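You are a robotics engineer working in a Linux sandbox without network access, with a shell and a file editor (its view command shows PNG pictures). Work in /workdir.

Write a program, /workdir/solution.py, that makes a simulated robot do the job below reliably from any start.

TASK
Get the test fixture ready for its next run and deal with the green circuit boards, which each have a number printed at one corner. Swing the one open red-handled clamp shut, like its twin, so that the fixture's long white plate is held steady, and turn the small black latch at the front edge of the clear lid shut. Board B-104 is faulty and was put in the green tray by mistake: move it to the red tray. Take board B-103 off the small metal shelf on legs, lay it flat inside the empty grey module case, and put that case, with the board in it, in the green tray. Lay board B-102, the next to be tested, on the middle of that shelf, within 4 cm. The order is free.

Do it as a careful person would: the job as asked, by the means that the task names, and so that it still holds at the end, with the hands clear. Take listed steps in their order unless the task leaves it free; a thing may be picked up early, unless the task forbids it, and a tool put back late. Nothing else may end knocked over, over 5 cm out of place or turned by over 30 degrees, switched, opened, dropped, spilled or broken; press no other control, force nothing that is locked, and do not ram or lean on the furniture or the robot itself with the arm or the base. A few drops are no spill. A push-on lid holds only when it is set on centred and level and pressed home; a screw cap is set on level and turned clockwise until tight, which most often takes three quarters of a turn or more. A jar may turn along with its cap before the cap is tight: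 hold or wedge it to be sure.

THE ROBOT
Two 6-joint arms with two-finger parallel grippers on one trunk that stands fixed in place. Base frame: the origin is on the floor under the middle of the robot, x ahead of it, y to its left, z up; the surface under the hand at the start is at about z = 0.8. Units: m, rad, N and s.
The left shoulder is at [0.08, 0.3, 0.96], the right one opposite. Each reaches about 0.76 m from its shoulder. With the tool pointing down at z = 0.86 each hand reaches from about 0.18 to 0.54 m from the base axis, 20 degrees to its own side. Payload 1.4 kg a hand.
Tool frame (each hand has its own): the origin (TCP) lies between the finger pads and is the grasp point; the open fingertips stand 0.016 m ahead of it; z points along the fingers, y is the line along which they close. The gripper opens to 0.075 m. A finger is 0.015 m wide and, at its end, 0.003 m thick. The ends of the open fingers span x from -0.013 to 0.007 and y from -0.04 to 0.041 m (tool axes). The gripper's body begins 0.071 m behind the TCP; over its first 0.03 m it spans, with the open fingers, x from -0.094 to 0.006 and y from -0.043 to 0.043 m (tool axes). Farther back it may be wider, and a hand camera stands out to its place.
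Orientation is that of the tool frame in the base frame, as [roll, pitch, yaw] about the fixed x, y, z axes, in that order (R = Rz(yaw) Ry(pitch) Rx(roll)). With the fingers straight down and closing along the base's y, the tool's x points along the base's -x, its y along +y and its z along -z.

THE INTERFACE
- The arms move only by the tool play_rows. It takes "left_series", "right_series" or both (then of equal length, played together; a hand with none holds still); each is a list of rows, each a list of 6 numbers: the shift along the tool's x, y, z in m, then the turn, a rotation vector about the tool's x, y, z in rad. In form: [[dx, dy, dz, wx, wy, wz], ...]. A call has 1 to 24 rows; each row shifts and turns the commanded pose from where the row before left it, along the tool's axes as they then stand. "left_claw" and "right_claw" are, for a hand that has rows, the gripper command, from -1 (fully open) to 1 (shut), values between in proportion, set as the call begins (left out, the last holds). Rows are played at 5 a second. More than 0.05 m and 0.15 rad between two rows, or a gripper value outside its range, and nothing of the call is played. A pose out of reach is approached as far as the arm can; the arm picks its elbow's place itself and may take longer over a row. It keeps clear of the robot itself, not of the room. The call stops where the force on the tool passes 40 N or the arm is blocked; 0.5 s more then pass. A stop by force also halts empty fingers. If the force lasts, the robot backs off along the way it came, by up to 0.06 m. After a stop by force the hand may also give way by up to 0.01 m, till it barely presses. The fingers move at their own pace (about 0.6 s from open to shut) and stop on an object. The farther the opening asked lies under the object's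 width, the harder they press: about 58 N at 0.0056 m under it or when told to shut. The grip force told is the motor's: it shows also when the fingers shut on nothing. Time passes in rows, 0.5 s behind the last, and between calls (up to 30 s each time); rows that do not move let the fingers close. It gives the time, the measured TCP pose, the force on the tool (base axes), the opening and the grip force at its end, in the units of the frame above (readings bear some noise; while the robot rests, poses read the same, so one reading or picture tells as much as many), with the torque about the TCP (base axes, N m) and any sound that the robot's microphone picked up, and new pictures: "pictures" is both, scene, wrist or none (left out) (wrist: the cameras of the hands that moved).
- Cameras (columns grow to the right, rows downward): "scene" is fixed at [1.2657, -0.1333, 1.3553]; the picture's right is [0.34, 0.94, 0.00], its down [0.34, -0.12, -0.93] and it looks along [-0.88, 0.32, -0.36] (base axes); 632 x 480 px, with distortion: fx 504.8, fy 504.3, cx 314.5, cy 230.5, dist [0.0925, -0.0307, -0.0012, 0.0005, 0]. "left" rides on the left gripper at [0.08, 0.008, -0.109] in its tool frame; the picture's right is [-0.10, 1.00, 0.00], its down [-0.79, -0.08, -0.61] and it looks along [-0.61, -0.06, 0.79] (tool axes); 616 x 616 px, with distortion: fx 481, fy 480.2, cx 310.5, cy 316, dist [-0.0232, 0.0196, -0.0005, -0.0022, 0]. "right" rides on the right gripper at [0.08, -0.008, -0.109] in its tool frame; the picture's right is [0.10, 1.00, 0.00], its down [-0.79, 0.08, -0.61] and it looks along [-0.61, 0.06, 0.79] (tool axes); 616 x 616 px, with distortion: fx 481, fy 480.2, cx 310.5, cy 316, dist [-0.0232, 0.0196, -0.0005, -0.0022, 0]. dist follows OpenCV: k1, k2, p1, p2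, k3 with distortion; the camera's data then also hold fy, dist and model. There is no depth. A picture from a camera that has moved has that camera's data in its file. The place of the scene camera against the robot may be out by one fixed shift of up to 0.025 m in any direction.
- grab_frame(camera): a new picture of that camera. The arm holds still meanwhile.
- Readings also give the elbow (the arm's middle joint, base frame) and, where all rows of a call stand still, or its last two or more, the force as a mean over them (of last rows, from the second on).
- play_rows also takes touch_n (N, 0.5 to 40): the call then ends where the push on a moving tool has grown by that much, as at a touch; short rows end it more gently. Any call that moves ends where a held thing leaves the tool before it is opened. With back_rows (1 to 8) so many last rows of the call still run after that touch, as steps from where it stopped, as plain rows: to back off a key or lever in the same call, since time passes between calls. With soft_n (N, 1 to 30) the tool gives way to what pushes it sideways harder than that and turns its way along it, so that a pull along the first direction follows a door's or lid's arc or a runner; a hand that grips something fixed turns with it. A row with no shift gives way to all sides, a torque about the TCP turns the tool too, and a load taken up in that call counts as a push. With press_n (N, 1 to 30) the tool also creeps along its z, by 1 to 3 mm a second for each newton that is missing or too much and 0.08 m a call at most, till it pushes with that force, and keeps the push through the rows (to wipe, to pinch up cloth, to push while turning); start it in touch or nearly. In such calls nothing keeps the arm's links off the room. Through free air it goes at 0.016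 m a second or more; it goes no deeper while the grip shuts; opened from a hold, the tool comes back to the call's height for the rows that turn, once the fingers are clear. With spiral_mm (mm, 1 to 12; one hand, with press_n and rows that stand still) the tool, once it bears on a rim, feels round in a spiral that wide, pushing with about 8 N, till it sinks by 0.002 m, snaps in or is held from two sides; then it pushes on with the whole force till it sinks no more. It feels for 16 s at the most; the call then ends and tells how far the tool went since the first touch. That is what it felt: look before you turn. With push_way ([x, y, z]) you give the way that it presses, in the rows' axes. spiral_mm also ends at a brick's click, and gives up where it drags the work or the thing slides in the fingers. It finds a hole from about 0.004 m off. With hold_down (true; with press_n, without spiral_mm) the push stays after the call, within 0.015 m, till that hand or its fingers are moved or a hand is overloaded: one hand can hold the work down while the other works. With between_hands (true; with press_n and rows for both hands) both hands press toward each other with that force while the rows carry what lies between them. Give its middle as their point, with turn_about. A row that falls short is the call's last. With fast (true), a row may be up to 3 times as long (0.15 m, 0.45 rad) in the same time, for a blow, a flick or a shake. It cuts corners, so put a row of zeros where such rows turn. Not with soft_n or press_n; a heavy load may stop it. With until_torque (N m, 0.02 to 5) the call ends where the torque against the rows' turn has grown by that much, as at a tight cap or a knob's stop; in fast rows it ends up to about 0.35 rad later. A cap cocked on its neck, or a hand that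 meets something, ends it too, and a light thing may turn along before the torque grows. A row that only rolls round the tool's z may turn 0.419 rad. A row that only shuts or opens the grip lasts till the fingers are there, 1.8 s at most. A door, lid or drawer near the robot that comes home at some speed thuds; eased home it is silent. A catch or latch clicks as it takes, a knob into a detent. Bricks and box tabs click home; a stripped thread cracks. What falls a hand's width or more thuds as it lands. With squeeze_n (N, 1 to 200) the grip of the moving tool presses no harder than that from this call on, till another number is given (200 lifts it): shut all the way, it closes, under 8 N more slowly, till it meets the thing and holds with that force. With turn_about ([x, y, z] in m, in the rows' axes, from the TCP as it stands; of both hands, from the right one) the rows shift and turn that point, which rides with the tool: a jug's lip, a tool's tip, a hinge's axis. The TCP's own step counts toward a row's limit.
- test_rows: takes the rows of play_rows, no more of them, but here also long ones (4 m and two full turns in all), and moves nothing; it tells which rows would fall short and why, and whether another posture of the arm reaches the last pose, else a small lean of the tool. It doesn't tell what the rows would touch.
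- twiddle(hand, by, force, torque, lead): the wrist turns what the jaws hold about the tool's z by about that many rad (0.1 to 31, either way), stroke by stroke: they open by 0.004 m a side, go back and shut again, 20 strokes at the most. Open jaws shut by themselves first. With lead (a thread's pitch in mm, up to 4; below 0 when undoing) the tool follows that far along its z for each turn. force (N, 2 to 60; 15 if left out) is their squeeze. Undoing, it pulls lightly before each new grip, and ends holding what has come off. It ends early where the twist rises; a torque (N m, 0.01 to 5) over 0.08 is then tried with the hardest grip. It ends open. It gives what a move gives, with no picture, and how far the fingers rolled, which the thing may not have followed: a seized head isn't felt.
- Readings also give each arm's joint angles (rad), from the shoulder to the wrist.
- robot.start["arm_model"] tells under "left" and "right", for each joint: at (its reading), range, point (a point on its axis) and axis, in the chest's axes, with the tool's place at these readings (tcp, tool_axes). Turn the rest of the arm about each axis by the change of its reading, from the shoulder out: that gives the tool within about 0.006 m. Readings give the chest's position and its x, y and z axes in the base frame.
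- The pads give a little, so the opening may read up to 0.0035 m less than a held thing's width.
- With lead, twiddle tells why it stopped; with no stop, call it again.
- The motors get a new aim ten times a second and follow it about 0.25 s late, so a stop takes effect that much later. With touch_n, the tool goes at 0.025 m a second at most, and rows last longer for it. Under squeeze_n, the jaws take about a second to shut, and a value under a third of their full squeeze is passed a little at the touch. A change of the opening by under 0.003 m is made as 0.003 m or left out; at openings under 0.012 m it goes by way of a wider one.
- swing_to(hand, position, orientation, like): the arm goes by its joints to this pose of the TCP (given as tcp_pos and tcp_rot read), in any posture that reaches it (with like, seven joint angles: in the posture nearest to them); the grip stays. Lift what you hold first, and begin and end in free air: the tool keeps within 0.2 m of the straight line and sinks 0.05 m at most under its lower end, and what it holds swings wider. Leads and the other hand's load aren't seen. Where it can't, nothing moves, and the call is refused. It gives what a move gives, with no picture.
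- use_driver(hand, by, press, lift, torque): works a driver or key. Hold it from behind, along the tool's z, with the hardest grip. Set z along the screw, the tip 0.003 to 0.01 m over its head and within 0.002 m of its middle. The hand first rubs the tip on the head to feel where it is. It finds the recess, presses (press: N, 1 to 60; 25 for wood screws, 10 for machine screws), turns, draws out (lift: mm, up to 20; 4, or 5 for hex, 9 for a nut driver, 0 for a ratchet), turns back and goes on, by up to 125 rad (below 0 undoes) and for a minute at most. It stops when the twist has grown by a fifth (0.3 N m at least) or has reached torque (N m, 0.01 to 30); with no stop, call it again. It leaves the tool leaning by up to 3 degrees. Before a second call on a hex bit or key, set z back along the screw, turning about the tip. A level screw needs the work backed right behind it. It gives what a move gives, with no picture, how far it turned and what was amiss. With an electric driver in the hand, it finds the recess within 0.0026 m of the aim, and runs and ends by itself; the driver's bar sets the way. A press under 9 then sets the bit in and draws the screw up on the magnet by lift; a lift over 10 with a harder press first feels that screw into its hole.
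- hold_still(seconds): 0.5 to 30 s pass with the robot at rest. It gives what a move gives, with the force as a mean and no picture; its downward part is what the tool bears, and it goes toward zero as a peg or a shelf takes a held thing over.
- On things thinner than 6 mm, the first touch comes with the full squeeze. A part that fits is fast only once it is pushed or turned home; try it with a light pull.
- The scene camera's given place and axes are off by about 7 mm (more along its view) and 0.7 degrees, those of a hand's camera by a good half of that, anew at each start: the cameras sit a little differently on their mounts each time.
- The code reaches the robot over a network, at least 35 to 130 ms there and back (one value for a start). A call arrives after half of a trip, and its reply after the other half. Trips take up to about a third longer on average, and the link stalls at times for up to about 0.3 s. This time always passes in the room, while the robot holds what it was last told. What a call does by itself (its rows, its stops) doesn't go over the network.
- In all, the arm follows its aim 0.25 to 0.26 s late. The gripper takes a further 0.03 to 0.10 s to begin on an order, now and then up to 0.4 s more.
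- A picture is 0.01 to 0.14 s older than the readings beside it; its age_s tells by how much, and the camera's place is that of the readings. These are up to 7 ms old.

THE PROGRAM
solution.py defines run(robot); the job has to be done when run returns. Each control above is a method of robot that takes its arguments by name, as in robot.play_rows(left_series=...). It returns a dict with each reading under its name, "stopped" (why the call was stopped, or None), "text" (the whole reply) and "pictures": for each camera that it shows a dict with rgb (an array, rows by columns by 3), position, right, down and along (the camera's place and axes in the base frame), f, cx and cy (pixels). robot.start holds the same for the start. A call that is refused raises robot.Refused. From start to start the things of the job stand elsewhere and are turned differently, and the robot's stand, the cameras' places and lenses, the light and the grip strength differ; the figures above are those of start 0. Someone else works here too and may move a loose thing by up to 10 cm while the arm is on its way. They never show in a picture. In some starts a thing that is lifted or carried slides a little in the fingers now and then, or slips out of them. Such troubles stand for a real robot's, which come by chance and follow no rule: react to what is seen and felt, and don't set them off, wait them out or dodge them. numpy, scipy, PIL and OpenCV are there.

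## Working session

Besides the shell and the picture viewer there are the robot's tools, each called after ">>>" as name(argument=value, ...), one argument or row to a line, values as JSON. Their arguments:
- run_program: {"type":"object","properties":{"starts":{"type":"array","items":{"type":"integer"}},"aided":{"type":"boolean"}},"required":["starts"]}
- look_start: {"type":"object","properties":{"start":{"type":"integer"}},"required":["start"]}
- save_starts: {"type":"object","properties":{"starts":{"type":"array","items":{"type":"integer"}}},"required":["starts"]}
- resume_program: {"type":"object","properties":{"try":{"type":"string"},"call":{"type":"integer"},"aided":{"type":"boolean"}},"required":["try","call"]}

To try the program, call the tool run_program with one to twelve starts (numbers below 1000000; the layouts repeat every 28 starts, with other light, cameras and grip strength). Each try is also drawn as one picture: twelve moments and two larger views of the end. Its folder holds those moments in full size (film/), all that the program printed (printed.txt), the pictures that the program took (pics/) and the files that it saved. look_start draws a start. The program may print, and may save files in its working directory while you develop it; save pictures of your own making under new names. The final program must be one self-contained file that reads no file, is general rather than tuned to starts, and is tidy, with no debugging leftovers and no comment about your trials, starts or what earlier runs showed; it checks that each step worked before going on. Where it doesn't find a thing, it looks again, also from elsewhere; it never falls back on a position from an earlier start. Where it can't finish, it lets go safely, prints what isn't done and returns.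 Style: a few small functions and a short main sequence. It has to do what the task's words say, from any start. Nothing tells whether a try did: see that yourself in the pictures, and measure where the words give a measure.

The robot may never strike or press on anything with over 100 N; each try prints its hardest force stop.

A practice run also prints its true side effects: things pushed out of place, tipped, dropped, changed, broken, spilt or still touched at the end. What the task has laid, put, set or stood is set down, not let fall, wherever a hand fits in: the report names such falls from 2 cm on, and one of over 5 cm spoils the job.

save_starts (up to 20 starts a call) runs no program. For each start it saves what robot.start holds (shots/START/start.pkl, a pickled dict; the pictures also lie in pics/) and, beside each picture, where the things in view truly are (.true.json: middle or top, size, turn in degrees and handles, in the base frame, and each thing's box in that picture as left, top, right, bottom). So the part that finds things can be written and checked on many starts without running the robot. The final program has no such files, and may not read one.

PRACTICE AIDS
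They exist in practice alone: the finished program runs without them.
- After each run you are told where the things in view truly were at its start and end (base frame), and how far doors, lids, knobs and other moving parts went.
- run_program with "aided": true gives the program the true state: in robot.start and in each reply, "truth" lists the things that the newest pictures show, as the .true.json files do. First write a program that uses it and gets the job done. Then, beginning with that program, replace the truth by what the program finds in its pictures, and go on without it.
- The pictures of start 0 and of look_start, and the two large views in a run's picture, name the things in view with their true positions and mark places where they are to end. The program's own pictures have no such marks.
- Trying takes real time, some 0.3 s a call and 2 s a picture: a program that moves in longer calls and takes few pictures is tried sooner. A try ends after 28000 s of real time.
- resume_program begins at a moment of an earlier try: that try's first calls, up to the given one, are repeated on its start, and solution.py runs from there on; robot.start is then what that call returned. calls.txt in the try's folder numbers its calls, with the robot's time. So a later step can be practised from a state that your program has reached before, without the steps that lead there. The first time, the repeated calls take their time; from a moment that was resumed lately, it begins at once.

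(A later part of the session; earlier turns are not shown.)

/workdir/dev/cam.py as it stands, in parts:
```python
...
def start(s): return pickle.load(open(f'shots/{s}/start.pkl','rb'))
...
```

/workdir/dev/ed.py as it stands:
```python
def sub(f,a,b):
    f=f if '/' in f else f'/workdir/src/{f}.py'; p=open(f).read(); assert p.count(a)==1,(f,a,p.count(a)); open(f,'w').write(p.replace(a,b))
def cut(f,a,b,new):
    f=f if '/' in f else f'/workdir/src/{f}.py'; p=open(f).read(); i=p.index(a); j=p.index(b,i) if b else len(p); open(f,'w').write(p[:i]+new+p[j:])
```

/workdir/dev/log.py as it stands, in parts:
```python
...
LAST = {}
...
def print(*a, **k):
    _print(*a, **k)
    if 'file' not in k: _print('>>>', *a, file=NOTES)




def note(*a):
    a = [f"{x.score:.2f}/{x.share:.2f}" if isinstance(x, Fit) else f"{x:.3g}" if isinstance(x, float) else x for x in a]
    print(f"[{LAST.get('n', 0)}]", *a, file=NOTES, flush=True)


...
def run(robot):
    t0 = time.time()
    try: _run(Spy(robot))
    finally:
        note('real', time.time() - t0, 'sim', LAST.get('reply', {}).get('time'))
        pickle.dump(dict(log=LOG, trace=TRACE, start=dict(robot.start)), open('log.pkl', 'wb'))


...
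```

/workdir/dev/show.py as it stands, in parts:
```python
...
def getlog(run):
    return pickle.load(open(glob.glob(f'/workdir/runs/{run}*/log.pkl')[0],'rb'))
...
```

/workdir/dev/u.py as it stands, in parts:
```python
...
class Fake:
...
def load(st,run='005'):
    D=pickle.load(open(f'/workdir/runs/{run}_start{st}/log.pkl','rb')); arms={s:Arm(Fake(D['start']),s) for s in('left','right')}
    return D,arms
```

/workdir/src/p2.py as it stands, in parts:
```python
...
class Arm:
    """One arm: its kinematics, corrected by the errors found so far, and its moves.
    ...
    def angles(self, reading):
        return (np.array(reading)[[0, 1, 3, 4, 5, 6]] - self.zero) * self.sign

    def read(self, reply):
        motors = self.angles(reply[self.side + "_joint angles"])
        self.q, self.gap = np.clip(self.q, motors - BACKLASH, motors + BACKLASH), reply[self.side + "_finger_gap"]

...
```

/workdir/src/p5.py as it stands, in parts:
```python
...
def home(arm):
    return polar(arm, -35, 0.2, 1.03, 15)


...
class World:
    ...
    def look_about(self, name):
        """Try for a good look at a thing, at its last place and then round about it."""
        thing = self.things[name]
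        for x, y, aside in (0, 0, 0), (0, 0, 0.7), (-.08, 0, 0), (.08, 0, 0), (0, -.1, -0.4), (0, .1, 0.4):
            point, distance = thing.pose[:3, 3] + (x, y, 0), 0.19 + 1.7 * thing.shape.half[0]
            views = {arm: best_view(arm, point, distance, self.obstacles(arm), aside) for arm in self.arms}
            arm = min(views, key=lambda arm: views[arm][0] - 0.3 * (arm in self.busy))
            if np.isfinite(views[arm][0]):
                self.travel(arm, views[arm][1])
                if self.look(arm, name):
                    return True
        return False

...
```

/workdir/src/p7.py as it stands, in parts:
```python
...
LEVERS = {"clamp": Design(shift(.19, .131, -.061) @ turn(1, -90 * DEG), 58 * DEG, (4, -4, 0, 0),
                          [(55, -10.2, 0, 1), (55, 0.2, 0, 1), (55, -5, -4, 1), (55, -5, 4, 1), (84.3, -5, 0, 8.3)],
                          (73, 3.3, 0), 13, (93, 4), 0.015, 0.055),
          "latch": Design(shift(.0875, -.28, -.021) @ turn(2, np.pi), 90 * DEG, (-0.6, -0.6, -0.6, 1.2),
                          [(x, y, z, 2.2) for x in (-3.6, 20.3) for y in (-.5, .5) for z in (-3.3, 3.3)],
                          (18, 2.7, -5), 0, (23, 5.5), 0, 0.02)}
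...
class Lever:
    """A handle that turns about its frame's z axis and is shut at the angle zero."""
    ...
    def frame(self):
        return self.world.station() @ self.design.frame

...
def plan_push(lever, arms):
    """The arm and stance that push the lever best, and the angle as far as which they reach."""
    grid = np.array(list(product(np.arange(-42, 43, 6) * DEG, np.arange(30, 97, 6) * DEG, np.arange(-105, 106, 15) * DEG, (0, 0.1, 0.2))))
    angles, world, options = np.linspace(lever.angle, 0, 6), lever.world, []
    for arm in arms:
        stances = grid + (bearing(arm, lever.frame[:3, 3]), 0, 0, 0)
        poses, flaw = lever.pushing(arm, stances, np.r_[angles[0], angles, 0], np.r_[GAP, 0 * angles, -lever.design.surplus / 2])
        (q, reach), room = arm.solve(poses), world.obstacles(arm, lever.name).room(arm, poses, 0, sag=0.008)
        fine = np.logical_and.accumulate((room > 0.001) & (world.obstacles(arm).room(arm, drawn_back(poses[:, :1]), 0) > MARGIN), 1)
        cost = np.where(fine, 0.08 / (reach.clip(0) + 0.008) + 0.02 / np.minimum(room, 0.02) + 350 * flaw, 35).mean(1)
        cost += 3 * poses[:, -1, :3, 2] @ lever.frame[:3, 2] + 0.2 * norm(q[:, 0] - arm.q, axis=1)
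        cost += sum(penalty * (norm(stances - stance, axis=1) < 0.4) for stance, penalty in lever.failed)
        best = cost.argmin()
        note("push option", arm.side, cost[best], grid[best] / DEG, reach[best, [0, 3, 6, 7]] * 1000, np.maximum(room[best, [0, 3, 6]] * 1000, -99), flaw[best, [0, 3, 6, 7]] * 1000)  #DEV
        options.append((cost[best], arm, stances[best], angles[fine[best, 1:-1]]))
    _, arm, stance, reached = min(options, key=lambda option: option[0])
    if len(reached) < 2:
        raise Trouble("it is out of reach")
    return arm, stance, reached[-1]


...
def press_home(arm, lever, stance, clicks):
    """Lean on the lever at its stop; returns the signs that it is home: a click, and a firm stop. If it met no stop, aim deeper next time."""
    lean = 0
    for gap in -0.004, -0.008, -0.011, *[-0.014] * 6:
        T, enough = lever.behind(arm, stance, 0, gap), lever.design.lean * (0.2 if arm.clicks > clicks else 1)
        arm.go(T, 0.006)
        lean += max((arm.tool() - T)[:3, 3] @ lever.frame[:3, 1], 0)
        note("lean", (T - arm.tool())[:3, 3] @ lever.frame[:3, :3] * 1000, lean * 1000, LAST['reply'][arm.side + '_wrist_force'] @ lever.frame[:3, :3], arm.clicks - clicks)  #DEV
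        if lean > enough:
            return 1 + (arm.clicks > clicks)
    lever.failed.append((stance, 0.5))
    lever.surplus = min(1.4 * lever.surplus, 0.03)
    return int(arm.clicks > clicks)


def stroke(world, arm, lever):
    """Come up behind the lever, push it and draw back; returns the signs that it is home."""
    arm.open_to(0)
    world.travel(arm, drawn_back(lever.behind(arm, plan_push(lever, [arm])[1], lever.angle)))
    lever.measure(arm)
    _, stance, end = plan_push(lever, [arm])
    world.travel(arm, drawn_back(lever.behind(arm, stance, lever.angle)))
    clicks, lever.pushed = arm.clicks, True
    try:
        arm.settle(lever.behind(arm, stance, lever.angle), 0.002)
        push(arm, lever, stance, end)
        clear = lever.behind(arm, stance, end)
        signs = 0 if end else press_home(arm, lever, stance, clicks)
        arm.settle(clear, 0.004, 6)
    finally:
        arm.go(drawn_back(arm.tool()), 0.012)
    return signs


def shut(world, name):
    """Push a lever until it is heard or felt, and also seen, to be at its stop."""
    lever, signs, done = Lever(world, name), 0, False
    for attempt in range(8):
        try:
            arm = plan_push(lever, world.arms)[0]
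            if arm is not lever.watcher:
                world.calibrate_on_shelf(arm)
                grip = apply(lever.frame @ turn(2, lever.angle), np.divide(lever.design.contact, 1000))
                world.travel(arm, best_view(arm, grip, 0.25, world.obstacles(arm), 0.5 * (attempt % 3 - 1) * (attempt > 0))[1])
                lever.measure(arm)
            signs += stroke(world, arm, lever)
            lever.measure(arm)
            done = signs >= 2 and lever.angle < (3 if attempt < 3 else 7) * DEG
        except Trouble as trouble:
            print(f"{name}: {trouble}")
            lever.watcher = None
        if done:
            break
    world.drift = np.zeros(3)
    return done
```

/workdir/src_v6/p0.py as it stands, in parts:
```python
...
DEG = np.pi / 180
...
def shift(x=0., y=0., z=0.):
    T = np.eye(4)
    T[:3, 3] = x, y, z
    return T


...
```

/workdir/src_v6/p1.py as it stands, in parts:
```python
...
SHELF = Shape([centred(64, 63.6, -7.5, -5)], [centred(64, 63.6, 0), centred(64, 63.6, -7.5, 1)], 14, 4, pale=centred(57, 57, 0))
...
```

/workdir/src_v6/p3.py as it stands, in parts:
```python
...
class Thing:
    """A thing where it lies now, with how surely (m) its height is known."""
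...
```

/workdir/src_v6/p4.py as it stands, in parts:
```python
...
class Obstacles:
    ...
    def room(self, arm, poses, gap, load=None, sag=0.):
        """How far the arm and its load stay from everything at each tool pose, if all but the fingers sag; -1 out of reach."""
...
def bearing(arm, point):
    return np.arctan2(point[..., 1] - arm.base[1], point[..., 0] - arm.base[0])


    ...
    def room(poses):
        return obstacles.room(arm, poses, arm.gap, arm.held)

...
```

```bash
cd /workdir; cat > dev/t80.py <<'EOF'
from show import *
np.set_printoptions(precision=1,suppress=True,linewidth=200)
D=getlog('035_start171')
for t in D['trace']:
    if 186<=t['n']<=212: print(t['n'], t['side'], len(t['path']), round(t['r'],3), np.round(t['q'],3).tolist(), [x[:150] for x in t['text'] if x.strip()][-2:])
EOF
./py dev/t80.py; grep -E "^\[(18[6-9]|19.|20.|21[0-2])\]" runs/035_start171/notes.txt | cut -c1-150
cat > dev/t81.py <<'EOF'
from show import *
import p7,time,tracemalloc,resource,pickle
from p7 import *
D=pickle.load(open('/workdir/runs/005_start4/log.pkl','rb'))
p7.note=lambda *a: 0
arms=[Arm(Fake(D['start']),s) for s in('left','right')]
class W(World):
    def __init__(s,arms,things): s.arms,s.things,s.drift=arms,things,np.zeros(3)
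w=W(arms,{'shelf':Thing(SHELF,shift(.59,.215-.3,.961))})
for n in LEVERS:
    tracemalloc.start(); t=time.time(); r=plan_push(Lever(w,n),arms); print(n,r[0].side,r[1]/DEG,tracemalloc.get_traced_memory()[1]/1e6,time.time()-t); tracemalloc.stop()
print(resource.getrusage(0).ru_maxrss/1e3)
EOF
./py dev/t81.py
```

```text
186 left 2 0.752 [-0.311, 1.229, 0.78, -0.134, 0.359, 1.923] ["left joints allow a turn about the tool's z of: [0.0, -1.047]"]
187 left 3 0.753 [-0.311, 1.225, 0.775, -0.147, 0.361, 1.923] ["left joints allow a turn about the tool's z of: [0.0, -0.873]"]
188 left 4 0.76 [-0.333, 1.281, 0.675, -0.099, 0.333, 1.918] ["left joints allow a turn about the tool's z of: [0.0, -0.698]"]
189 left 4 0.759 [-0.347, 1.271, 0.691, -0.112, 0.324, 1.904] ["left joints allow a turn about the tool's z of: [0.0, -0.698]"]
190 left 5 0.762 [-0.358, 1.283, 0.668, -0.138, 0.308, 1.888] ["left joints allow a turn about the tool's z of: [0.175, -0.698]"]
191 left 5 0.765 [-0.368, 1.293, 0.639, -0.154, 0.303, 1.874] ["left joints allow a turn about the tool's z of: [0.175, -0.698]"]
192 left 7 0.772 [-0.389, 1.339, 0.539, -0.161, 0.286, 1.869] ["left joints allow a turn about the tool's z of: [0.175, -0.524]"]
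193 left 6 0.777 [-0.403, 1.391, 0.443, -0.161, 0.266, 1.857] ["left joints allow a turn about the tool's z of: [0.175, -0.349]"]
194 left 4 0.776 [-0.426, 1.405, 0.492, -0.204, 0.247, 1.845] ["left joints allow a turn about the tool's z of: [0.175, -0.524]"]
195 left 5 0.777 [-0.445, 1.395, 0.483, -0.237, 0.232, 1.834] ["left joints allow a turn about the tool's z of: [0.175, -0.524]"]
196 left 2 0.777 [-0.447, 1.398, 0.471, -0.241, 0.236, 1.84] ["left joints allow a turn about the tool's z of: [0.175, -0.698]"]
197 left 3 0.775 [-0.455, 1.407, 0.524, -0.269, 0.228, 1.836] ["left joints allow a turn about the tool's z of: [0.175, -0.698]"]
198 left 6 0.777 [-0.462, 1.41, 0.463, -0.222, 0.214, 1.834] ["left joints allow a turn about the tool's z of: [0.175, -0.524]"]
199 left 3 0.777 [-0.464, 1.412, 0.464, -0.229, 0.211, 1.833] ["left joints allow a turn about the tool's z of: [0.175, -0.524]"]
200 left 2 0.776 [-0.466, 1.393, 0.497, -0.243, 0.211, 1.834] ["left joints allow a turn about the tool's z of: [0.175, -0.698]"]
201 left 2 0.777 [-0.466, 1.407, 0.48, -0.241, 0.211, 1.834] ["left joints allow a turn about the tool's z of: [0.175, -0.524]"]
202 left 2 0.777 [-0.466, 1.407, 0.473, -0.239, 0.211, 1.834] ["left joints allow a turn about the tool's z of: [0.175, -0.698]"]
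203 left 2 0.776 [-0.467, 1.401, 0.492, -0.258, 0.211, 1.834] ["left joints allow a turn about the tool's z of: [0.175, -0.698]"]
204 left 2 0.775 [-0.467, 1.386, 0.515, -0.26, 0.215, 1.834] ["left joints allow a turn about the tool's z of: [0.175, -0.698]"]
205 left 5 0.778 [-0.444, 1.415, 0.475, -0.258, 0.298, 1.84] ["left joints allow a turn about the tool's z of: [0.175, -0.698]", 'heard: click']
206 left 5 0.776 [-0.421, 1.395, 0.501, -0.25, 0.265, 1.847] ["left joints allow a turn about the tool's z of: [0.175, -0.698]"]
207 left 2 0.777 [-0.424, 1.393, 0.485, -0.241, 0.258, 1.845] ["left joints allow a turn about the tool's z of: [0.175, -0.698]"]
208 left 2 0.776 [-0.426, 1.396, 0.503, -0.258, 0.258, 1.834] ["left joints allow a turn about the tool's z of: [0.175, -0.698]"]
209 left 2 0.777 [-0.431, 1.405, 0.476, -0.244, 0.258, 1.84] ["left joints allow a turn about the tool's z of: [0.175, -0.524]"]
210 left 13 0.767 [-0.434, 1.3, 0.698, -0.353, 0.254, 1.841] ["left joints allow a turn about the tool's z of: [0.175, -1.396]"]
211 left 12 0.705 [-0.423, 0.972, 1.332, -0.672, 0.274, 1.838] ["left joints allow a turn about the tool's z of: [0.175, -3.84]"]
[186] settle [-1.4  0.8 -7.4] [ 0.9 -0.3 -0.3]
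[187] settle [-0.1 -0.   1. ] [-0.3  0.   0.1]
[188] stroke [ 3.3 -1.9  2.2] 0
[189] stroke [10.7 -0.5 -1.5] 0
[190] stroke [11.  -2.4 -0.2] 0
[191] stroke [ 7.6 -4.5  0.2] 0
[192] stroke [-3.7 -0.1  1.6] 0
[193] stroke [-8.3 -2.5  3. ] 0
[194] stroke [18.1 -0.7 -0.3] 0
[195] stroke [-1.8 -0.5 -0.8] 0
[196] lean [-6.7 -2.2  0.3] 2.18 [-1.2 -2.9 -6. ] 0
[197] lean [19.7 -2.6 -1.4] 4.75 [2.5 2.1 3.8] 0
[198] lean [ 3.2 -2.2  0. ] 6.91 [-1.5  1.7  2.4] 0
[199] lean [ 3.6 -4.2  1. ] 11.1 [-1.   2.9  5.1] 0
[200] lean [ 2.1 -3.3 -0.7] 14.4 [-1.4  1.4 -1.8] 0
[201] lean [ 4.8 -3.  -0.1] 17.4 [0.6 6.8 9.2] 0
[202] lean [ 1.8 -2.9  0.1] 20.3 [-0.1 -2.3 -6.3] 0
[203] lean [ 2.  -2.4 -0.7] 22.6 [-1.1 -2.7 -8.3] 0
[204] lean [ 1.6 -2.2 -1.8] 24.8 [-1.5 -1.9 -7. ] 0
[205] settle [ -7.9 -17.5  -4. ] [-1.3 -3.   0.3]
[206] settle [ 0.9  4.3 -3.4] [ 0.3 -0.1  0.3]
[207] settle [0.8 3.1 3.8] [-0.1  0.3  0.4]
[208] settle [-0.1  2.  -3.7] [ 0.1  0.1 -0.3]
[209] settle [-1.  -2.  -0.3] [-0.2 -0.1  0.1]
[212] lever clamp 0.675 -2 [2.4 4.1 1.5] #65 TRUE -0.0 err [-5.7  9.5  0.9]
[212] push option left 10.3 [-12.  96.  60.   0.] [3.3 2.9 2.9 2.6] [24.1 23.7 23.7] [ 8.5 11.8 11.8 14.9]
[212] push option right 13.6 [   6.   72. -105.    0.] [2.8 3.2 3.2 3.5] [13.2 12.4 12.4] [22.4 19.2 19.2 16.3]
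[212] push option left 10.3 [-12.  96.  60.   0.] [3.3 2.9 2.9 2.6] [24.1 23.7 23.7] [ 8.5 11.8 11.8 14.9]
clamp left [-37.43  84.    90.    11.46] 410.891087 2.152623414993286
latch right [ 29.99  60.   -30.     0.  ] 1007.553773 3.4618892669677734
1246.816
```

```bash
cd /workdir; rm -rf src_v7; cp -r src src_v7; cat > /tmp/e.py <<'EOF'
from ed import *
sub('p7','''    for arm in arms:
        stances = grid + (bearing(arm, lever.frame[:3, 3]), 0, 0, 0)
''','''    for arm, batch in product(arms, np.array_split(grid, 15)):
        stances = batch + (bearing(arm, lever.frame[:3, 3]), 0, 0, 0)
''')
sub('p7','''        note("push option", arm.side, cost[best], grid[best] / DEG, reach[best, [0, 3, 6, 7]] * 1000, np.maximum(room[best, [0, 3, 6]] * 1000, -99), flaw[best, [0, 3, 6, 7]] * 1000)  #DEV
        options.append((cost[best], arm, stances[best], angles[fine[best, 1:-1]]))
''','''        options.append((cost[best], arm, stances[best], angles[fine[best, 1:-1]]))
        plan_push.dbg = [*getattr(plan_push, 'dbg', [])[:len(options) - 1], (arm.side, cost[best], batch[best] / DEG, reach[best, [0, 3, 6, 7]] * 1000, np.maximum(room[best, [0, 3, 6]] * 1000, -99), flaw[best, [0, 3, 6, 7]] * 1000)]  #DEV
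    [note("push option", *min((d for d in plan_push.dbg if d[0] == a.side), key=lambda d: d[1])) for a in arms]  #DEV
''')
sub('p7','''"""Lean on the lever at its stop; returns the signs that it is home: a click, and a firm stop. If it met no stop, aim deeper next time."""''','''"""Lean on the lever at its stop; returns whether that stop is felt. If not, aim deeper next time."""''')
sub('p7','return 1 + (arm.clicks > clicks)','return True')
sub('p7','return int(arm.clicks > clicks)','return False')
sub('p7','push it and draw back; returns the signs that it is home."""','push it and draw back; returns the signs that it is home: a firm stop, and a click."""')
sub('p7','signs = 0 if end else press_home(arm, lever, stance, clicks)','firm = not end and press_home(arm, lever, stance, clicks)')
sub('p7','''0.012)
    return signs''','''0.012)
    return firm + (arm.clicks > clicks)''')
sub('p7','done = signs >= 2 and lever.angle < (3 if attempt < 3 else 7) * DEG','done = signs >= 1 + (attempt < 3) and lever.angle < (3 if attempt < 3 or signs < 2 else 7) * DEG')
EOF
PYTHONPATH=dev python3 /tmp/e.py; ./py dev/t81.py
python3 - <<'EOF'
s=open('/workdir/dev/log.py').read()
s=s.replace("note('real', time.time() - t0, 'sim', LAST.get('reply', {}).get('time'))","import resource; note('real', time.time() - t0, 'sim', LAST.get('reply', {}).get('time'), 'rss', resource.getrusage(0).ru_maxrss // 1000)")
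open('/workdir/dev/log.py','w').write(s)
EOF
df -h /workdir | tail -1; du -sh runs
```

```text
clamp left [-37.43  84.    90.    11.46] 39.859219 1.5622904300689697
latch right [ 29.99  60.   -30.     0.  ] 75.091127 2.9344658851623535
223.536
/dev/vda        252G  7.5G   74G  10% /
5.3G	runs
```

```bash
cd /workdir; cat > /tmp/e.py <<'EOF'
from ed import *
sub('p7','done = signs >= 1 + (attempt < 3) and lever.angle < (3 if attempt < 3 or signs < 2 else 7) * DEG','done = lever.angle < 7 * DEG and signs + (lever.angle < 3 * DEG) >= (3 if attempt < 3 else 2)')
s=open('/workdir/src/p0.py').read()
s='''"""Readies the test fixture (clamp and latch) and sorts the circuit boards.

The things are found by fitting their edges in the pictures of the hands' cameras; the same fits calibrate the arms.
The fixture's parts are sought from the shelf, which is fixed beside it. Poses are 4 x 4 transforms in m.
"""
'''+s
open('/workdir/src/p0.py','w').write(s)
EOF
PYTHONPATH=dev python3 /tmp/e.py; python3 build.py; grep -n -E "dbg|note\(|trace\(|report\(|DEV|LAST" solution.py; python3 -m pyflakes solution.py 2>&1 | head
```

```text
1309 lines
python3.13: No module named pyflakes
```

>>> run_program(
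  starts=[200,201,202,203,204,205],
)

```text
start 200: the program ran to its end; ended at 423 s after 234 calls; force stops 0; side effects: none; picture: runs/036_start200/film.png
truly, at the start (base frame, m): console-side clamp lever middle [0.78, 0.391, 0.932], turned to 58.0 degrees (shut 0.0, open 58.0); lid latch middle [0.677, -0.066, 0.936], turned to 90.0 degrees (shut 0.0, open 90.0); circuit board middle [0.4, -0.03, 0.813], turned 90.0 degrees; red tray top [0.339, 0.386, 0.803], turned -81.0 degrees; circuit board middle [0.619, 0.189, 0.97], turned -99.0 degrees; grey module case middle [0.404, 0.174, 0.807], turned -89.0 degrees; green tray top [0.4, -0.03, 0.803], turned 90.0 degrees; circuit board middle [0.242, 0.151, 0.809], turned 51.0 degrees; pick-off shelf top [0.59, 0.226, 0.961], turned 90.0 degrees; reject tray middle [0.339, 0.386, 0.811], turned -81.0 degrees; grey case cover middle [0.55, -0.285, 0.806], turned 94.0 degrees; electronics module middle [0.562, 0.385, 0.81], turned 93.0 degrees; module cover middle [0.57, 0.385, 0.818], turned 93.0 degrees; programming lead middle [0.622, 0.423, 0.813]; pass tray middle [0.4, -0.03, 0.811], turned 90.0 degrees; board tray middle [0.57, -0.545, 0.811], turned 90.0 degrees
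truly, at the end (base frame, m): console-side clamp lever middle [0.78, 0.343, 0.955], turned to -0.0 degrees (shut 0.0, open 58.0); lid latch middle [0.677, -0.065, 0.936], turned to -0.0 degrees (shut 0.0, open 90.0); circuit board middle [0.341, 0.383, 0.813], turned 129.0 degrees; red tray top [0.339, 0.386, 0.803], turned -81.0 degrees; circuit board middle [0.397, -0.028, 0.815], turned 165.0 degrees; grey module case middle [0.403, -0.032, 0.811], turned -105.0 degrees; green tray top [0.4, -0.03, 0.803], turned 90.0 degrees; circuit board middle [0.588, 0.214, 0.97], turned 165.0 degrees; pick-off shelf top [0.59, 0.226, 0.961], turned 90.0 degrees; reject tray middle [0.339, 0.386, 0.811], turned -81.0 degrees; programming plug middle [0.5, 0.495, 0.847], turned 90.0 degrees; flash button middle [0.502, 0.548, 0.835], slid to -0.0 (shut 0.0, open 0.004); emergency stop button middle [0.51, 0.635, 0.886], slid to 0.0 (shut 0.0, open 0.008); module cover middle [0.57, 0.385, 0.818], turned 93.0 degrees; grey case cover middle [0.55, -0.285, 0.806], turned 94.0 degrees; electronics module middle [0.562, 0.385, 0.81], turned 93.0 degrees
truly, parts that move: console-side clamp lever turns from 0 (shut) to 58 (open) degrees: 58 at the start, -0 to 58 on the way, -0 at the end; lid latch turns from 0 (shut) to 90 (open) degrees: 90 at the start, -0 to 90 on the way, -0 at the end; emergency stop button slides from 0 (shut) to 8 (open) mm: 0 at the start, 0 to 0 on the way, 0 at the end; console-side clamp arm turns from 0 (shut) to 90 (open) degrees: 88 at the start, 0 to 88 on the way, 0 at the end; flash button slides from 0 (shut) to 4 (open) mm: -0 at the start, -0 to -0 on the way, -0 at the end; sprung pressure fingers slides from 0 (shut) to 3 (open) mm: 1.4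 at the start, 1.4 to 1.4 on the way, 1.4 at the end; acrylic fixture lid turns from 0 (shut) to 72 (open) degrees: -0 at the start, -0 to -0 on the way, -0 at the end; reset button slides from 0 (shut) to 4 (open) mm: -0 at the start, -0 to -0 on the way, -0 at the end
All done.

start 201: the program ran to its end; ended at 491 s after 273 calls; force stops 0; side effects: none; picture: runs/036_start201/film.png
truly, at the start (base frame, m): console-side clamp lever middle [0.78, 0.291, 0.932], turned to 58.0 degrees (shut 0.0, open 58.0); lid latch middle [0.677, -0.166, 0.936], turned to 90.0 degrees (shut 0.0, open 90.0); circuit board middle [0.4, -0.13, 0.813], turned 90.0 degrees; red tray top [0.341, 0.348, 0.803], turned 26.0 degrees; circuit board middle [0.602, 0.096, 0.97], turned 43.0 degrees; grey module case middle [0.417, 0.06, 0.807], turned -113.0 degrees; green tray top [0.4, -0.13, 0.803], turned 90.0 degrees; circuit board middle [0.253, 0.055, 0.809], turned 160.0 degrees; pick-off shelf top [0.59, 0.126, 0.961], turned 90.0 degrees; reject tray middle [0.341, 0.348, 0.811], turned 26.0 degrees; programming plug middle [0.5, 0.395, 0.847], turned 90.0 degrees; electronics module middle [0.562, 0.285, 0.81], turned 93.0 degrees; module cover middle [0.57, 0.285, 0.818], turned 93.0 degrees; flash button middle [0.502, 0.448, 0.835], slid to -0.0 (shut 0.0, open 0.004); pass tray middle [0.4, -0.13, 0.811], turned 90.0 degrees; grey case cover middle [0.55, -0.385, 0.806], turned 94.0 degrees
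truly, at the end (base frame, m): console-side clamp lever middle [0.78, 0.243, 0.955], turned to -0.0 degrees (shut 0.0, open 58.0); lid latch middle [0.677, -0.165, 0.936], turned to -0.0 degrees (shut 0.0, open 90.0); circuit board middle [0.339, 0.353, 0.813], turned 161.0 degrees; red tray top [0.341, 0.348, 0.803], turned 26.0 degrees; circuit board middle [0.401, -0.132, 0.815], turned -16.0 degrees; grey module case middle [0.407, -0.135, 0.811], turned -106.0 degrees; green tray top [0.4, -0.13, 0.803], turned 90.0 degrees; circuit board middle [0.589, 0.113, 0.97], turned -120.0 degrees; pick-off shelf top [0.59, 0.126, 0.961], turned 90.0 degrees; reject tray middle [0.341, 0.348, 0.811], turned 26.0 degrees; programming plug middle [0.5, 0.395, 0.847], turned 90.0 degrees; flash button middle [0.502, 0.448, 0.835], slid to -0.0 (shut 0.0, open 0.004); emergency stop button middle [0.51, 0.535, 0.886], slid to 0.0 (shut 0.0, open 0.008); module cover middle [0.32, 0.7, 0.818], turned 90.0 degrees; electronics module middle [0.312, 0.7, 0.81], turned 90.0 degrees; reset button middle [0.505, 0.625, 0.867], slid to -0.0 (shut 0.0, open 0.004)
truly, parts that move: console-side clamp lever turns from 0 (shut) to 58 (open) degrees: 58 at the start, -0 to 58 on the way, -0 at the end; lid latch turns from 0 (shut) to 90 (open) degrees: 90 at the start, -0 to 90 on the way, -0 at the end; flash button slides from 0 (shut) to 4 (open) mm: -0 at the start, -0 to -0 on the way, -0 at the end; emergency stop button slides from 0 (shut) to 8 (open) mm: 0 at the start, 0 to 0 on the way, 0 at the end; reset button slides from 0 (shut) to 4 (open) mm: -0 at the start, -0 to -0 on the way, -0 at the end; sprung pressure fingers slides from 0 (shut) to 3 (open) mm: 1.4 at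 the start, 1.4 to 1.4 on the way, 1.4 at the end; acrylic fixture lid turns from 0 (shut) to 72 (open) degrees: -0 at the start, -0 to -0 on the way, -0 at the end; console-side clamp arm turns from 0 (shut) to 90 (open) degrees: 88 at the start, 0 to 88 on the way, 0 at the end
All done.

start 202: the program ran to its end; ended at 516 s after 281 calls; force stops 0; side effects: none; picture: runs/036_start202/film.png
truly, at the start (base frame, m): console-side clamp lever middle [0.78, 0.291, 0.932], turned to 58.0 degrees (shut 0.0, open 58.0); lid latch middle [0.677, -0.166, 0.936], turned to 90.0 degrees (shut 0.0, open 90.0); circuit board middle [0.4, -0.13, 0.813], turned 90.0 degrees; red tray top [0.347, 0.268, 0.803], turned -170.0 degrees; circuit board middle [0.605, 0.116, 0.97], turned 156.0 degrees; grey module case middle [0.439, 0.092, 0.807], turned -4.0 degrees; green tray top [0.4, -0.13, 0.803], turned 90.0 degrees; circuit board middle [0.31, 0.034, 0.809], turned 130.0 degrees; pick-off shelf top [0.59, 0.126, 0.961], turned 90.0 degrees; reject tray middle [0.347, 0.268, 0.811], turned -170.0 degrees; programming plug middle [0.5, 0.395, 0.847], turned 90.0 degrees; electronics module middle [0.562, 0.285, 0.81], turned 93.0 degrees; module cover middle [0.57, 0.285, 0.818], turned 93.0 degrees; pass tray middle [0.4, -0.13, 0.811], turned 90.0 degrees; flash button middle [0.502, 0.448, 0.835], slid to -0.0 (shut 0.0, open 0.004); grey case cover middle [0.55, -0.385, 0.806], turned 94.0 degrees
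truly, at the end (base frame, m): console-side clamp lever middle [0.78, 0.243, 0.955], turned to -0.0 degrees (shut 0.0, open 58.0); lid latch middle [0.677, -0.165, 0.936], turned to -0.0 degrees (shut 0.0, open 90.0); circuit board middle [0.407, -0.134, 0.815], turned -30.0 degrees; grey module case middle [0.397, -0.129, 0.811], turned 60.0 degrees; green tray top [0.4, -0.13, 0.803], turned 90.0 degrees; circuit board middle [0.587, 0.115, 0.97], turned 75.0 degrees; pick-off shelf top [0.59, 0.126, 0.961], turned 90.0 degrees; reject tray middle [0.347, 0.268, 0.811], turned -170.0 degrees; programming plug middle [0.5, 0.395, 0.847], turned 90.0 degrees; flash button middle [0.502, 0.448, 0.835], slid to -0.0 (shut 0.0, open 0.004); emergency stop button middle [0.51, 0.535, 0.886], slid to 0.0 (shut 0.0, open 0.008); module cover middle [0.32, 0.7, 0.818], turned 90.0 degrees; electronics module middle [0.312, 0.7, 0.81], turned 90.0 degrees; reset button middle [0.505, 0.625, 0.867], slid to -0.0 (shut 0.0, open 0.004); grey case cover middle [0.55, -0.385, 0.806], turned 94.0 degrees; pass tray middle [0.4, -0.13, 0.811], turned 90.0 degrees
truly, parts that move: console-side clamp lever turns from 0 (shut) to 58 (open) degrees: 58 at the start, -0 to 58 on the way, -0 at the end; lid latch turns from 0 (shut) to 90 (open) degrees: 90 at the start, -0 to 90 on the way, -0 at the end; flash button slides from 0 (shut) to 4 (open) mm: -0 at the start, -0 to -0 on the way, -0 at the end; emergency stop button slides from 0 (shut) to 8 (open) mm: 0 at the start, 0 to 0 on the way, 0 at the end; reset button slides from 0 (shut) to 4 (open) mm: -0 at the start, -0 to -0 on the way, -0 at the end; console-side clamp arm turns from 0 (shut) to 90 (open) degrees: 88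 at the start, 0 to 88 on the way, 0 at the end; sprung pressure fingers slides from 0 (shut) to 3 (open) mm: 1.4 at the start, 1.4 to 1.4 on the way, 1.4 at the end; acrylic fixture lid turns from 0 (shut) to 72 (open) degrees: -0 at the start, -0 to -0 on the way, -0 at the end
case: the fingers don't get down beside it
All done.

start 203: the program ran to its end; ended at 583 s after 321 calls; force stops 0; side effects: none; picture: runs/036_start203/film.png
truly, at the start (base frame, m): console-side clamp lever middle [0.78, 0.191, 0.932], turned to 58.0 degrees (shut 0.0, open 58.0); lid latch middle [0.677, -0.266, 0.936], turned to 90.0 degrees (shut 0.0, open 90.0); circuit board middle [0.4, -0.23, 0.813], turned 90.0 degrees; red tray top [0.319, 0.207, 0.803], turned -173.0 degrees; circuit board middle [0.61, -0.002, 0.97], turned -17.0 degrees; grey module case middle [0.426, -0.023, 0.807], turned -32.0 degrees; green tray top [0.4, -0.23, 0.803], turned 90.0 degrees; circuit board middle [0.264, -0.046, 0.809], turned -78.0 degrees; pick-off shelf top [0.59, 0.026, 0.961], turned 90.0 degrees; pass tray middle [0.4, -0.23, 0.811], turned 90.0 degrees; programming plug middle [0.5, 0.295, 0.847], turned 90.0 degrees; flash button middle [0.502, 0.348, 0.835], slid to -0.0 (shut 0.0, open 0.004); reject tray middle [0.319, 0.207, 0.811], turned -173.0 degrees; emergency stop button middle [0.51, 0.435, 0.886], slid to 0.0 (shut 0.0, open 0.008); electronics module middle [0.562, 0.185, 0.81], turned 93.0 degrees; module cover middle [0.57, 0.185, 0.818], turned 93.0 degrees
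truly, at the end (base frame, m): console-side clamp lever middle [0.78, 0.143, 0.955], turned to -0.0 degrees (shut 0.0, open 58.0); lid latch middle [0.677, -0.265, 0.936], turned to -0.0 degrees (shut 0.0, open 90.0); circuit board middle [0.313, 0.209, 0.813], turned 171.0 degrees; red tray top [0.319, 0.207, 0.803], turned -173.0 degrees; circuit board middle [0.395, -0.233, 0.815], turned -150.0 degrees; grey module case middle [0.402, -0.23, 0.811], turned -60.0 degrees; green tray top [0.4, -0.23, 0.803], turned 90.0 degrees; circuit board middle [0.589, 0.013, 0.97], turned -61.0 degrees; pick-off shelf top [0.59, 0.026, 0.961], turned 90.0 degrees; module cover middle [0.32, 0.6, 0.818], turned 90.0 degrees; electronics module middle [0.312, 0.6, 0.81], turned 90.0 degrees; emergency stop button middle [0.51, 0.435, 0.886], slid to 0.0 (shut 0.0, open 0.008); reject tray middle [0.319, 0.207, 0.811], turned -173.0 degrees; reset button middle [0.505, 0.525, 0.867], slid to -0.0 (shut 0.0, open 0.004); flash button middle [0.502, 0.348, 0.835], slid to -0.0 (shut 0.0, open 0.004); pass tray middle [0.4, -0.23, 0.811], turned 90.0 degrees
truly, parts that move: console-side clamp lever turns from 0 (shut) to 58 (open) degrees: 58 at the start, -0 to 58 on the way, -0 at the end; lid latch turns from 0 (shut) to 90 (open) degrees: 90 at the start, -0 to 90 on the way, -0 at the end; flash button slides from 0 (shut) to 4 (open) mm: -0 at the start, -0 to -0 on the way, -0 at the end; emergency stop button slides from 0 (shut) to 8 (open) mm: 0 at the start, 0 to 0 on the way, 0 at the end; reset button slides from 0 (shut) to 4 (open) mm: -0 at the start, -0 to -0 on the way, -0 at the end; console-side clamp arm turns from 0 (shut) to 90 (open) degrees: 88 at the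 start, 0 to 88 on the way, 0 at the end; sprung pressure fingers slides from 0 (shut) to 3 (open) mm: 1.4 at the start, 1.4 to 1.4 on the way, 1.4 at the end; acrylic fixture lid turns from 0 (shut) to 72 (open) degrees: -0 at the start, -0 to -0 on the way, -0 at the end
All done.

start 204: the program ran to its end; ended at 525 s after 295 calls; force stops 0; side effects: none; picture: runs/036_start204/film.png
truly, at the start (base frame, m): console-side clamp lever middle [0.83, 0.241, 0.932], turned to 58.0 degrees (shut 0.0, open 58.0); lid latch middle [0.727, -0.216, 0.936], turned to 90.0 degrees (shut 0.0, open 90.0); circuit board middle [0.45, -0.18, 0.813], turned 90.0 degrees; red tray top [0.394, 0.271, 0.803], turned 50.0 degrees; circuit board middle [0.662, 0.076, 0.97], turned 108.0 degrees; grey module case middle [0.493, -0.007, 0.807], turned 125.0 degrees; green tray top [0.45, -0.18, 0.803], turned 90.0 degrees; circuit board middle [0.323, -0.003, 0.809], turned -44.0 degrees; pick-off shelf top [0.64, 0.076, 0.961], turned 90.0 degrees; reject tray middle [0.394, 0.271, 0.811], turned 50.0 degrees; pass tray middle [0.45, -0.18, 0.811], turned 90.0 degrees; programming plug middle [0.55, 0.345, 0.847], turned 90.0 degrees; flash button middle [0.552, 0.398, 0.835], slid to -0.0 (shut 0.0, open 0.004); electronics module middle [0.612, 0.235, 0.81], turned 93.0 degrees; module cover middle [0.62, 0.235, 0.818], turned 93.0 degrees; emergency stop button middle [0.56, 0.485, 0.886], slid to 0.0 (shut 0.0, open 0.008)
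truly, at the end (base frame, m): console-side clamp lever middle [0.83, 0.193, 0.955], turned to -0.0 degrees (shut 0.0, open 58.0); lid latch middle [0.727, -0.215, 0.936], turned to -0.0 degrees (shut 0.0, open 90.0); circuit board middle [0.396, 0.27, 0.813], turned 111.0 degrees; circuit board middle [0.462, -0.182, 0.815], turned 0.0 degrees; grey module case middle [0.453, -0.18, 0.811], turned 89.0 degrees; green tray top [0.45, -0.18, 0.803], turned 90.0 degrees; circuit board middle [0.64, 0.064, 0.97], turned 75.0 degrees; pick-off shelf top [0.64, 0.076, 0.961], turned 90.0 degrees; reject tray middle [0.394, 0.271, 0.811], turned 50.0 degrees; module cover middle [0.37, 0.65, 0.818], turned 90.0 degrees; electronics module middle [0.362, 0.65, 0.81], turned 90.0 degrees; emergency stop button middle [0.56, 0.485, 0.886], slid to 0.0 (shut 0.0, open 0.008); programming plug middle [0.55, 0.345, 0.847], turned 90.0 degrees; flash button middle [0.552, 0.398, 0.835], slid to -0.0 (shut 0.0, open 0.004); pass tray middle [0.45, -0.18, 0.811], turned 90.0 degrees; reset button middle [0.555, 0.575, 0.867], slid to -0.0 (shut 0.0, open 0.004)
truly, parts that move: console-side clamp lever turns from 0 (shut) to 58 (open) degrees: 58 at the start, -0 to 58 on the way, -0 at the end; lid latch turns from 0 (shut) to 90 (open) degrees: 90 at the start, -0 to 90 on the way, -0 at the end; flash button slides from 0 (shut) to 4 (open) mm: -0 at the start, -0 to -0 on the way, -0 at the end; emergency stop button slides from 0 (shut) to 8 (open) mm: 0 at the start, 0 to 0 on the way, 0 at the end; reset button slides from 0 (shut) to 4 (open) mm: -0 at the start, -0 to -0 on the way, -0 at the end; sprung pressure fingers slides from 0 (shut) to 3 (open) mm: 1.4 at the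 start, 1.4 to 1.4 on the way, 1.4 at the end; acrylic fixture lid turns from 0 (shut) to 72 (open) degrees: -0 at the start, -0 to -0 on the way, -0 at the end; console-side clamp arm turns from 0 (shut) to 90 (open) degrees: 88 at the start, 0 to 88 on the way, 0 at the end
All done.

start 205: the program ran to its end; ended at 495 s after 278 calls; force stops 0; side effects: none; picture: runs/036_start205/film.png
truly, at the start (base frame, m): console-side clamp lever middle [0.78, 0.341, 0.932], turned to 58.0 degrees (shut 0.0, open 58.0); lid latch middle [0.677, -0.116, 0.936], turned to 90.0 degrees (shut 0.0, open 90.0); circuit board middle [0.4, -0.08, 0.813], turned 90.0 degrees; circuit board middle [0.583, 0.152, 0.97], turned -63.0 degrees; grey module case middle [0.437, 0.082, 0.807], turned -108.0 degrees; green tray top [0.4, -0.08, 0.803], turned 90.0 degrees; circuit board middle [0.251, 0.112, 0.809], turned -93.0 degrees; pick-off shelf top [0.59, 0.176, 0.961], turned 90.0 degrees; reject tray middle [0.323, 0.399, 0.811], turned 34.0 degrees; grey case cover middle [0.55, -0.335, 0.806], turned 94.0 degrees; programming plug middle [0.5, 0.445, 0.847], turned 90.0 degrees; electronics module middle [0.562, 0.335, 0.81], turned 93.0 degrees; module cover middle [0.57, 0.335, 0.818], turned 93.0 degrees; flash button middle [0.502, 0.498, 0.835], slid to -0.0 (shut 0.0, open 0.004); pass tray middle [0.4, -0.08, 0.811], turned 90.0 degrees; programming lead middle [0.622, 0.373, 0.813]
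truly, at the end (base frame, m): console-side clamp lever middle [0.78, 0.293, 0.955], turned to -0.0 degrees (shut 0.0, open 58.0); lid latch middle [0.677, -0.115, 0.936], turned to -0.0 degrees (shut 0.0, open 90.0); circuit board middle [0.321, 0.398, 0.813], turned 169.0 degrees; red tray top [0.323, 0.399, 0.803], turned 34.0 degrees; circuit board middle [0.401, -0.082, 0.815], turned 164.0 degrees; grey module case middle [0.407, -0.083, 0.811], turned -106.0 degrees; green tray top [0.4, -0.08, 0.803], turned 90.0 degrees; circuit board middle [0.589, 0.163, 0.97], turned -15.0 degrees; pick-off shelf top [0.59, 0.176, 0.961], turned 90.0 degrees; reject tray middle [0.323, 0.399, 0.811], turned 34.0 degrees; programming plug middle [0.5, 0.445, 0.847], turned 90.0 degrees; flash button middle [0.502, 0.498, 0.835], slid to -0.0 (shut 0.0, open 0.004); emergency stop button middle [0.51, 0.585, 0.886], slid to 0.0 (shut 0.0, open 0.008); module cover middle [0.32, 0.75, 0.818], turned 90.0 degrees; grey case cover middle [0.55, -0.335, 0.806], turned 94.0 degrees; electronics module middle [0.312, 0.75, 0.81], turned 90.0 degrees
truly, parts that move: console-side clamp lever turns from 0 (shut) to 58 (open) degrees: 58 at the start, -0 to 58 on the way, -0 at the end; lid latch turns from 0 (shut) to 90 (open) degrees: 90 at the start, -0 to 90 on the way, -0 at the end; flash button slides from 0 (shut) to 4 (open) mm: -0 at the start, -0 to -0 on the way, -0 at the end; emergency stop button slides from 0 (shut) to 8 (open) mm: 0 at the start, 0 to 0 on the way, 0 at the end; reset button slides from 0 (shut) to 4 (open) mm: -0 at the start, -0 to -0 on the way, -0 at the end; sprung pressure fingers slides from 0 (shut) to 3 (open) mm: 1.4 at the start,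 1.4 to 1.4 on the way, 1.4 at the end; acrylic fixture lid turns from 0 (shut) to 72 (open) degrees: -0 at the start, -0 to -0 on the way, -0 at the end; console-side clamp arm turns from 0 (shut) to 90 (open) degrees: 88 at the start, 0 to 88 on the way, 0 at the end
All done.
```

```bash
cd /workdir; cp solution.py solution_ok036.py.bak; ls runs/036_start202/film runs/036_start202/pics | grep -v json | tr '\n' ' '
```

```text
runs/036_start202/film: 00_0s.png 01_25s.png 02_42s.png 03_97s.png 04_127s.png 05_151s.png 06_191s.png 07_228s.png 08_284s.png 09_358s.png 10_423s.png 11_516s.png  runs/036_start202/pics: 000_left.png 000_right.png 000_scene.png 004_left.png 006_left.png 008_left.png 011_left.png 013_left.png 015_left.png 018_left.png 020_left.png 022_left.png 025_left.png 029_right.png 031_right.png 033_right.png 036_right.png 038_right.png 040_right.png 043_right.png 045_right.png 047_right.png 050_right.png 054_left.png 057_left.png 060_left.png 062_left.png 065_left.png 069_left.png 076_left.png 079_left.png 081_left.png 083_left.png 085_left.png 094_left.png 096_left.png 099_left.png 102_left.png 112_left.png 115_left.png 118_left.png 120_left.png 128_left.png 130_left.png 134_right.png 138_right.png 143_right.png 146_right.png 148_right.png 150_right.png 152_right.png 160_right.png 162_right.png 164_right.png 168_right.png 178_right.png 180_right.png 182_right.png 190_right.png 192_right.png 194_right.png 197_right.png 199_right.png 206_right.png 208_right.png 212_left.png 214_left.png 216_left.png 220_left.png 245_left.png 250_right.png 253_right.png 255_right.png 258_right.png 283_right.png 286_left.png 288_left.png 290_left.png 292_left.png 296_left.png 302_left.png 305_left.png 307_left.png 309_left.png 317_left.png 319_left.png 
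```

View /workdir/runs/036_start202/film.png

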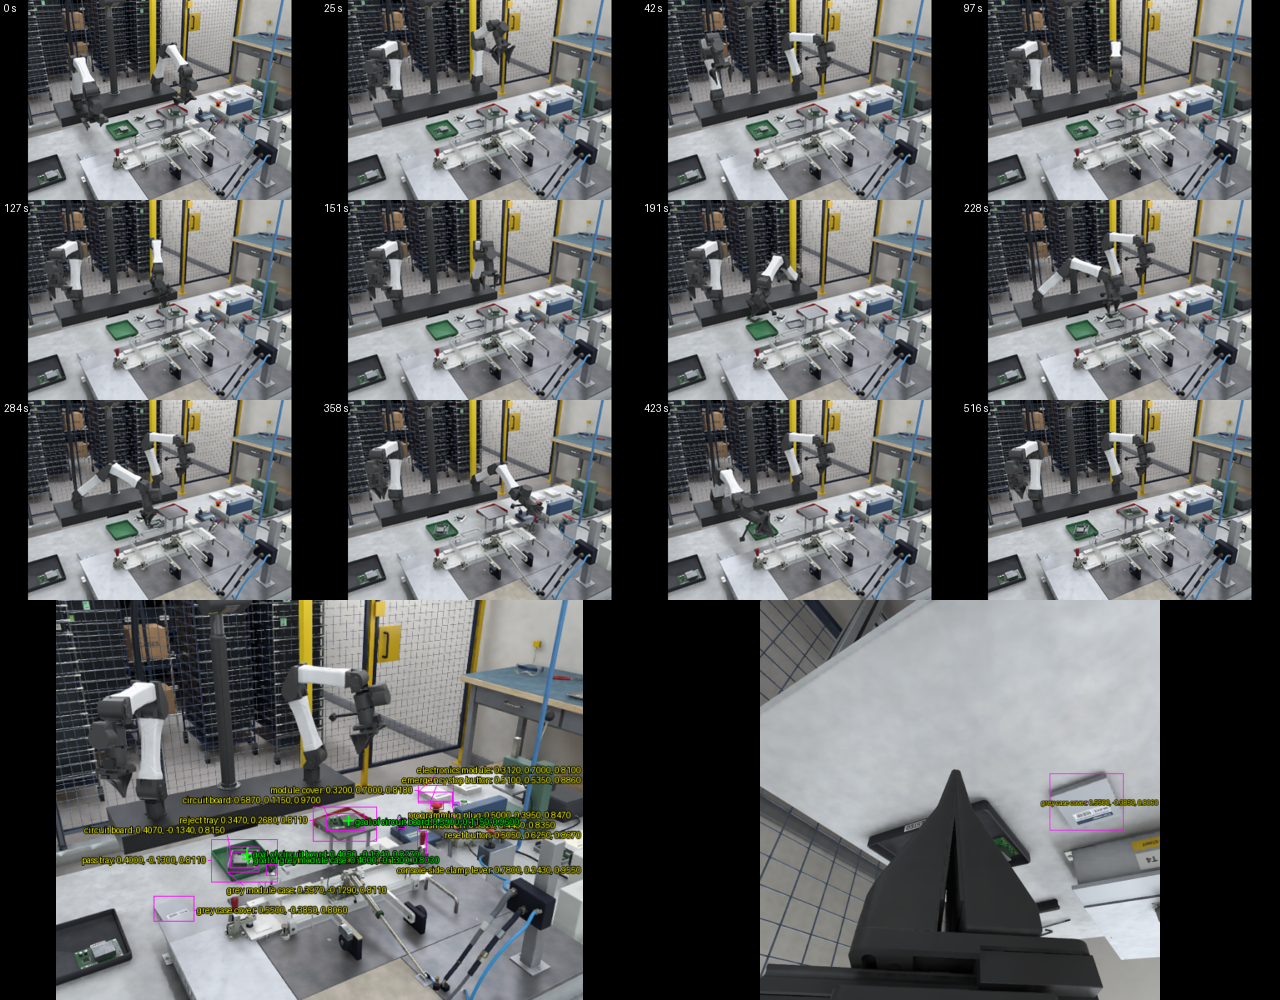

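```bash
cd /workdir; python3 -c "
import cv2,numpy as np
ims=[cv2.imread(f'runs/036_start202/pics/{n}_left.png')[:330] for n in ('286','288','290','292','296','319')]
cv2.imwrite('v/a.png',np.vstack([np.hstack(ims[i:i+2]) for i in (0,2,4)]))"
```

```text
(no output)
```

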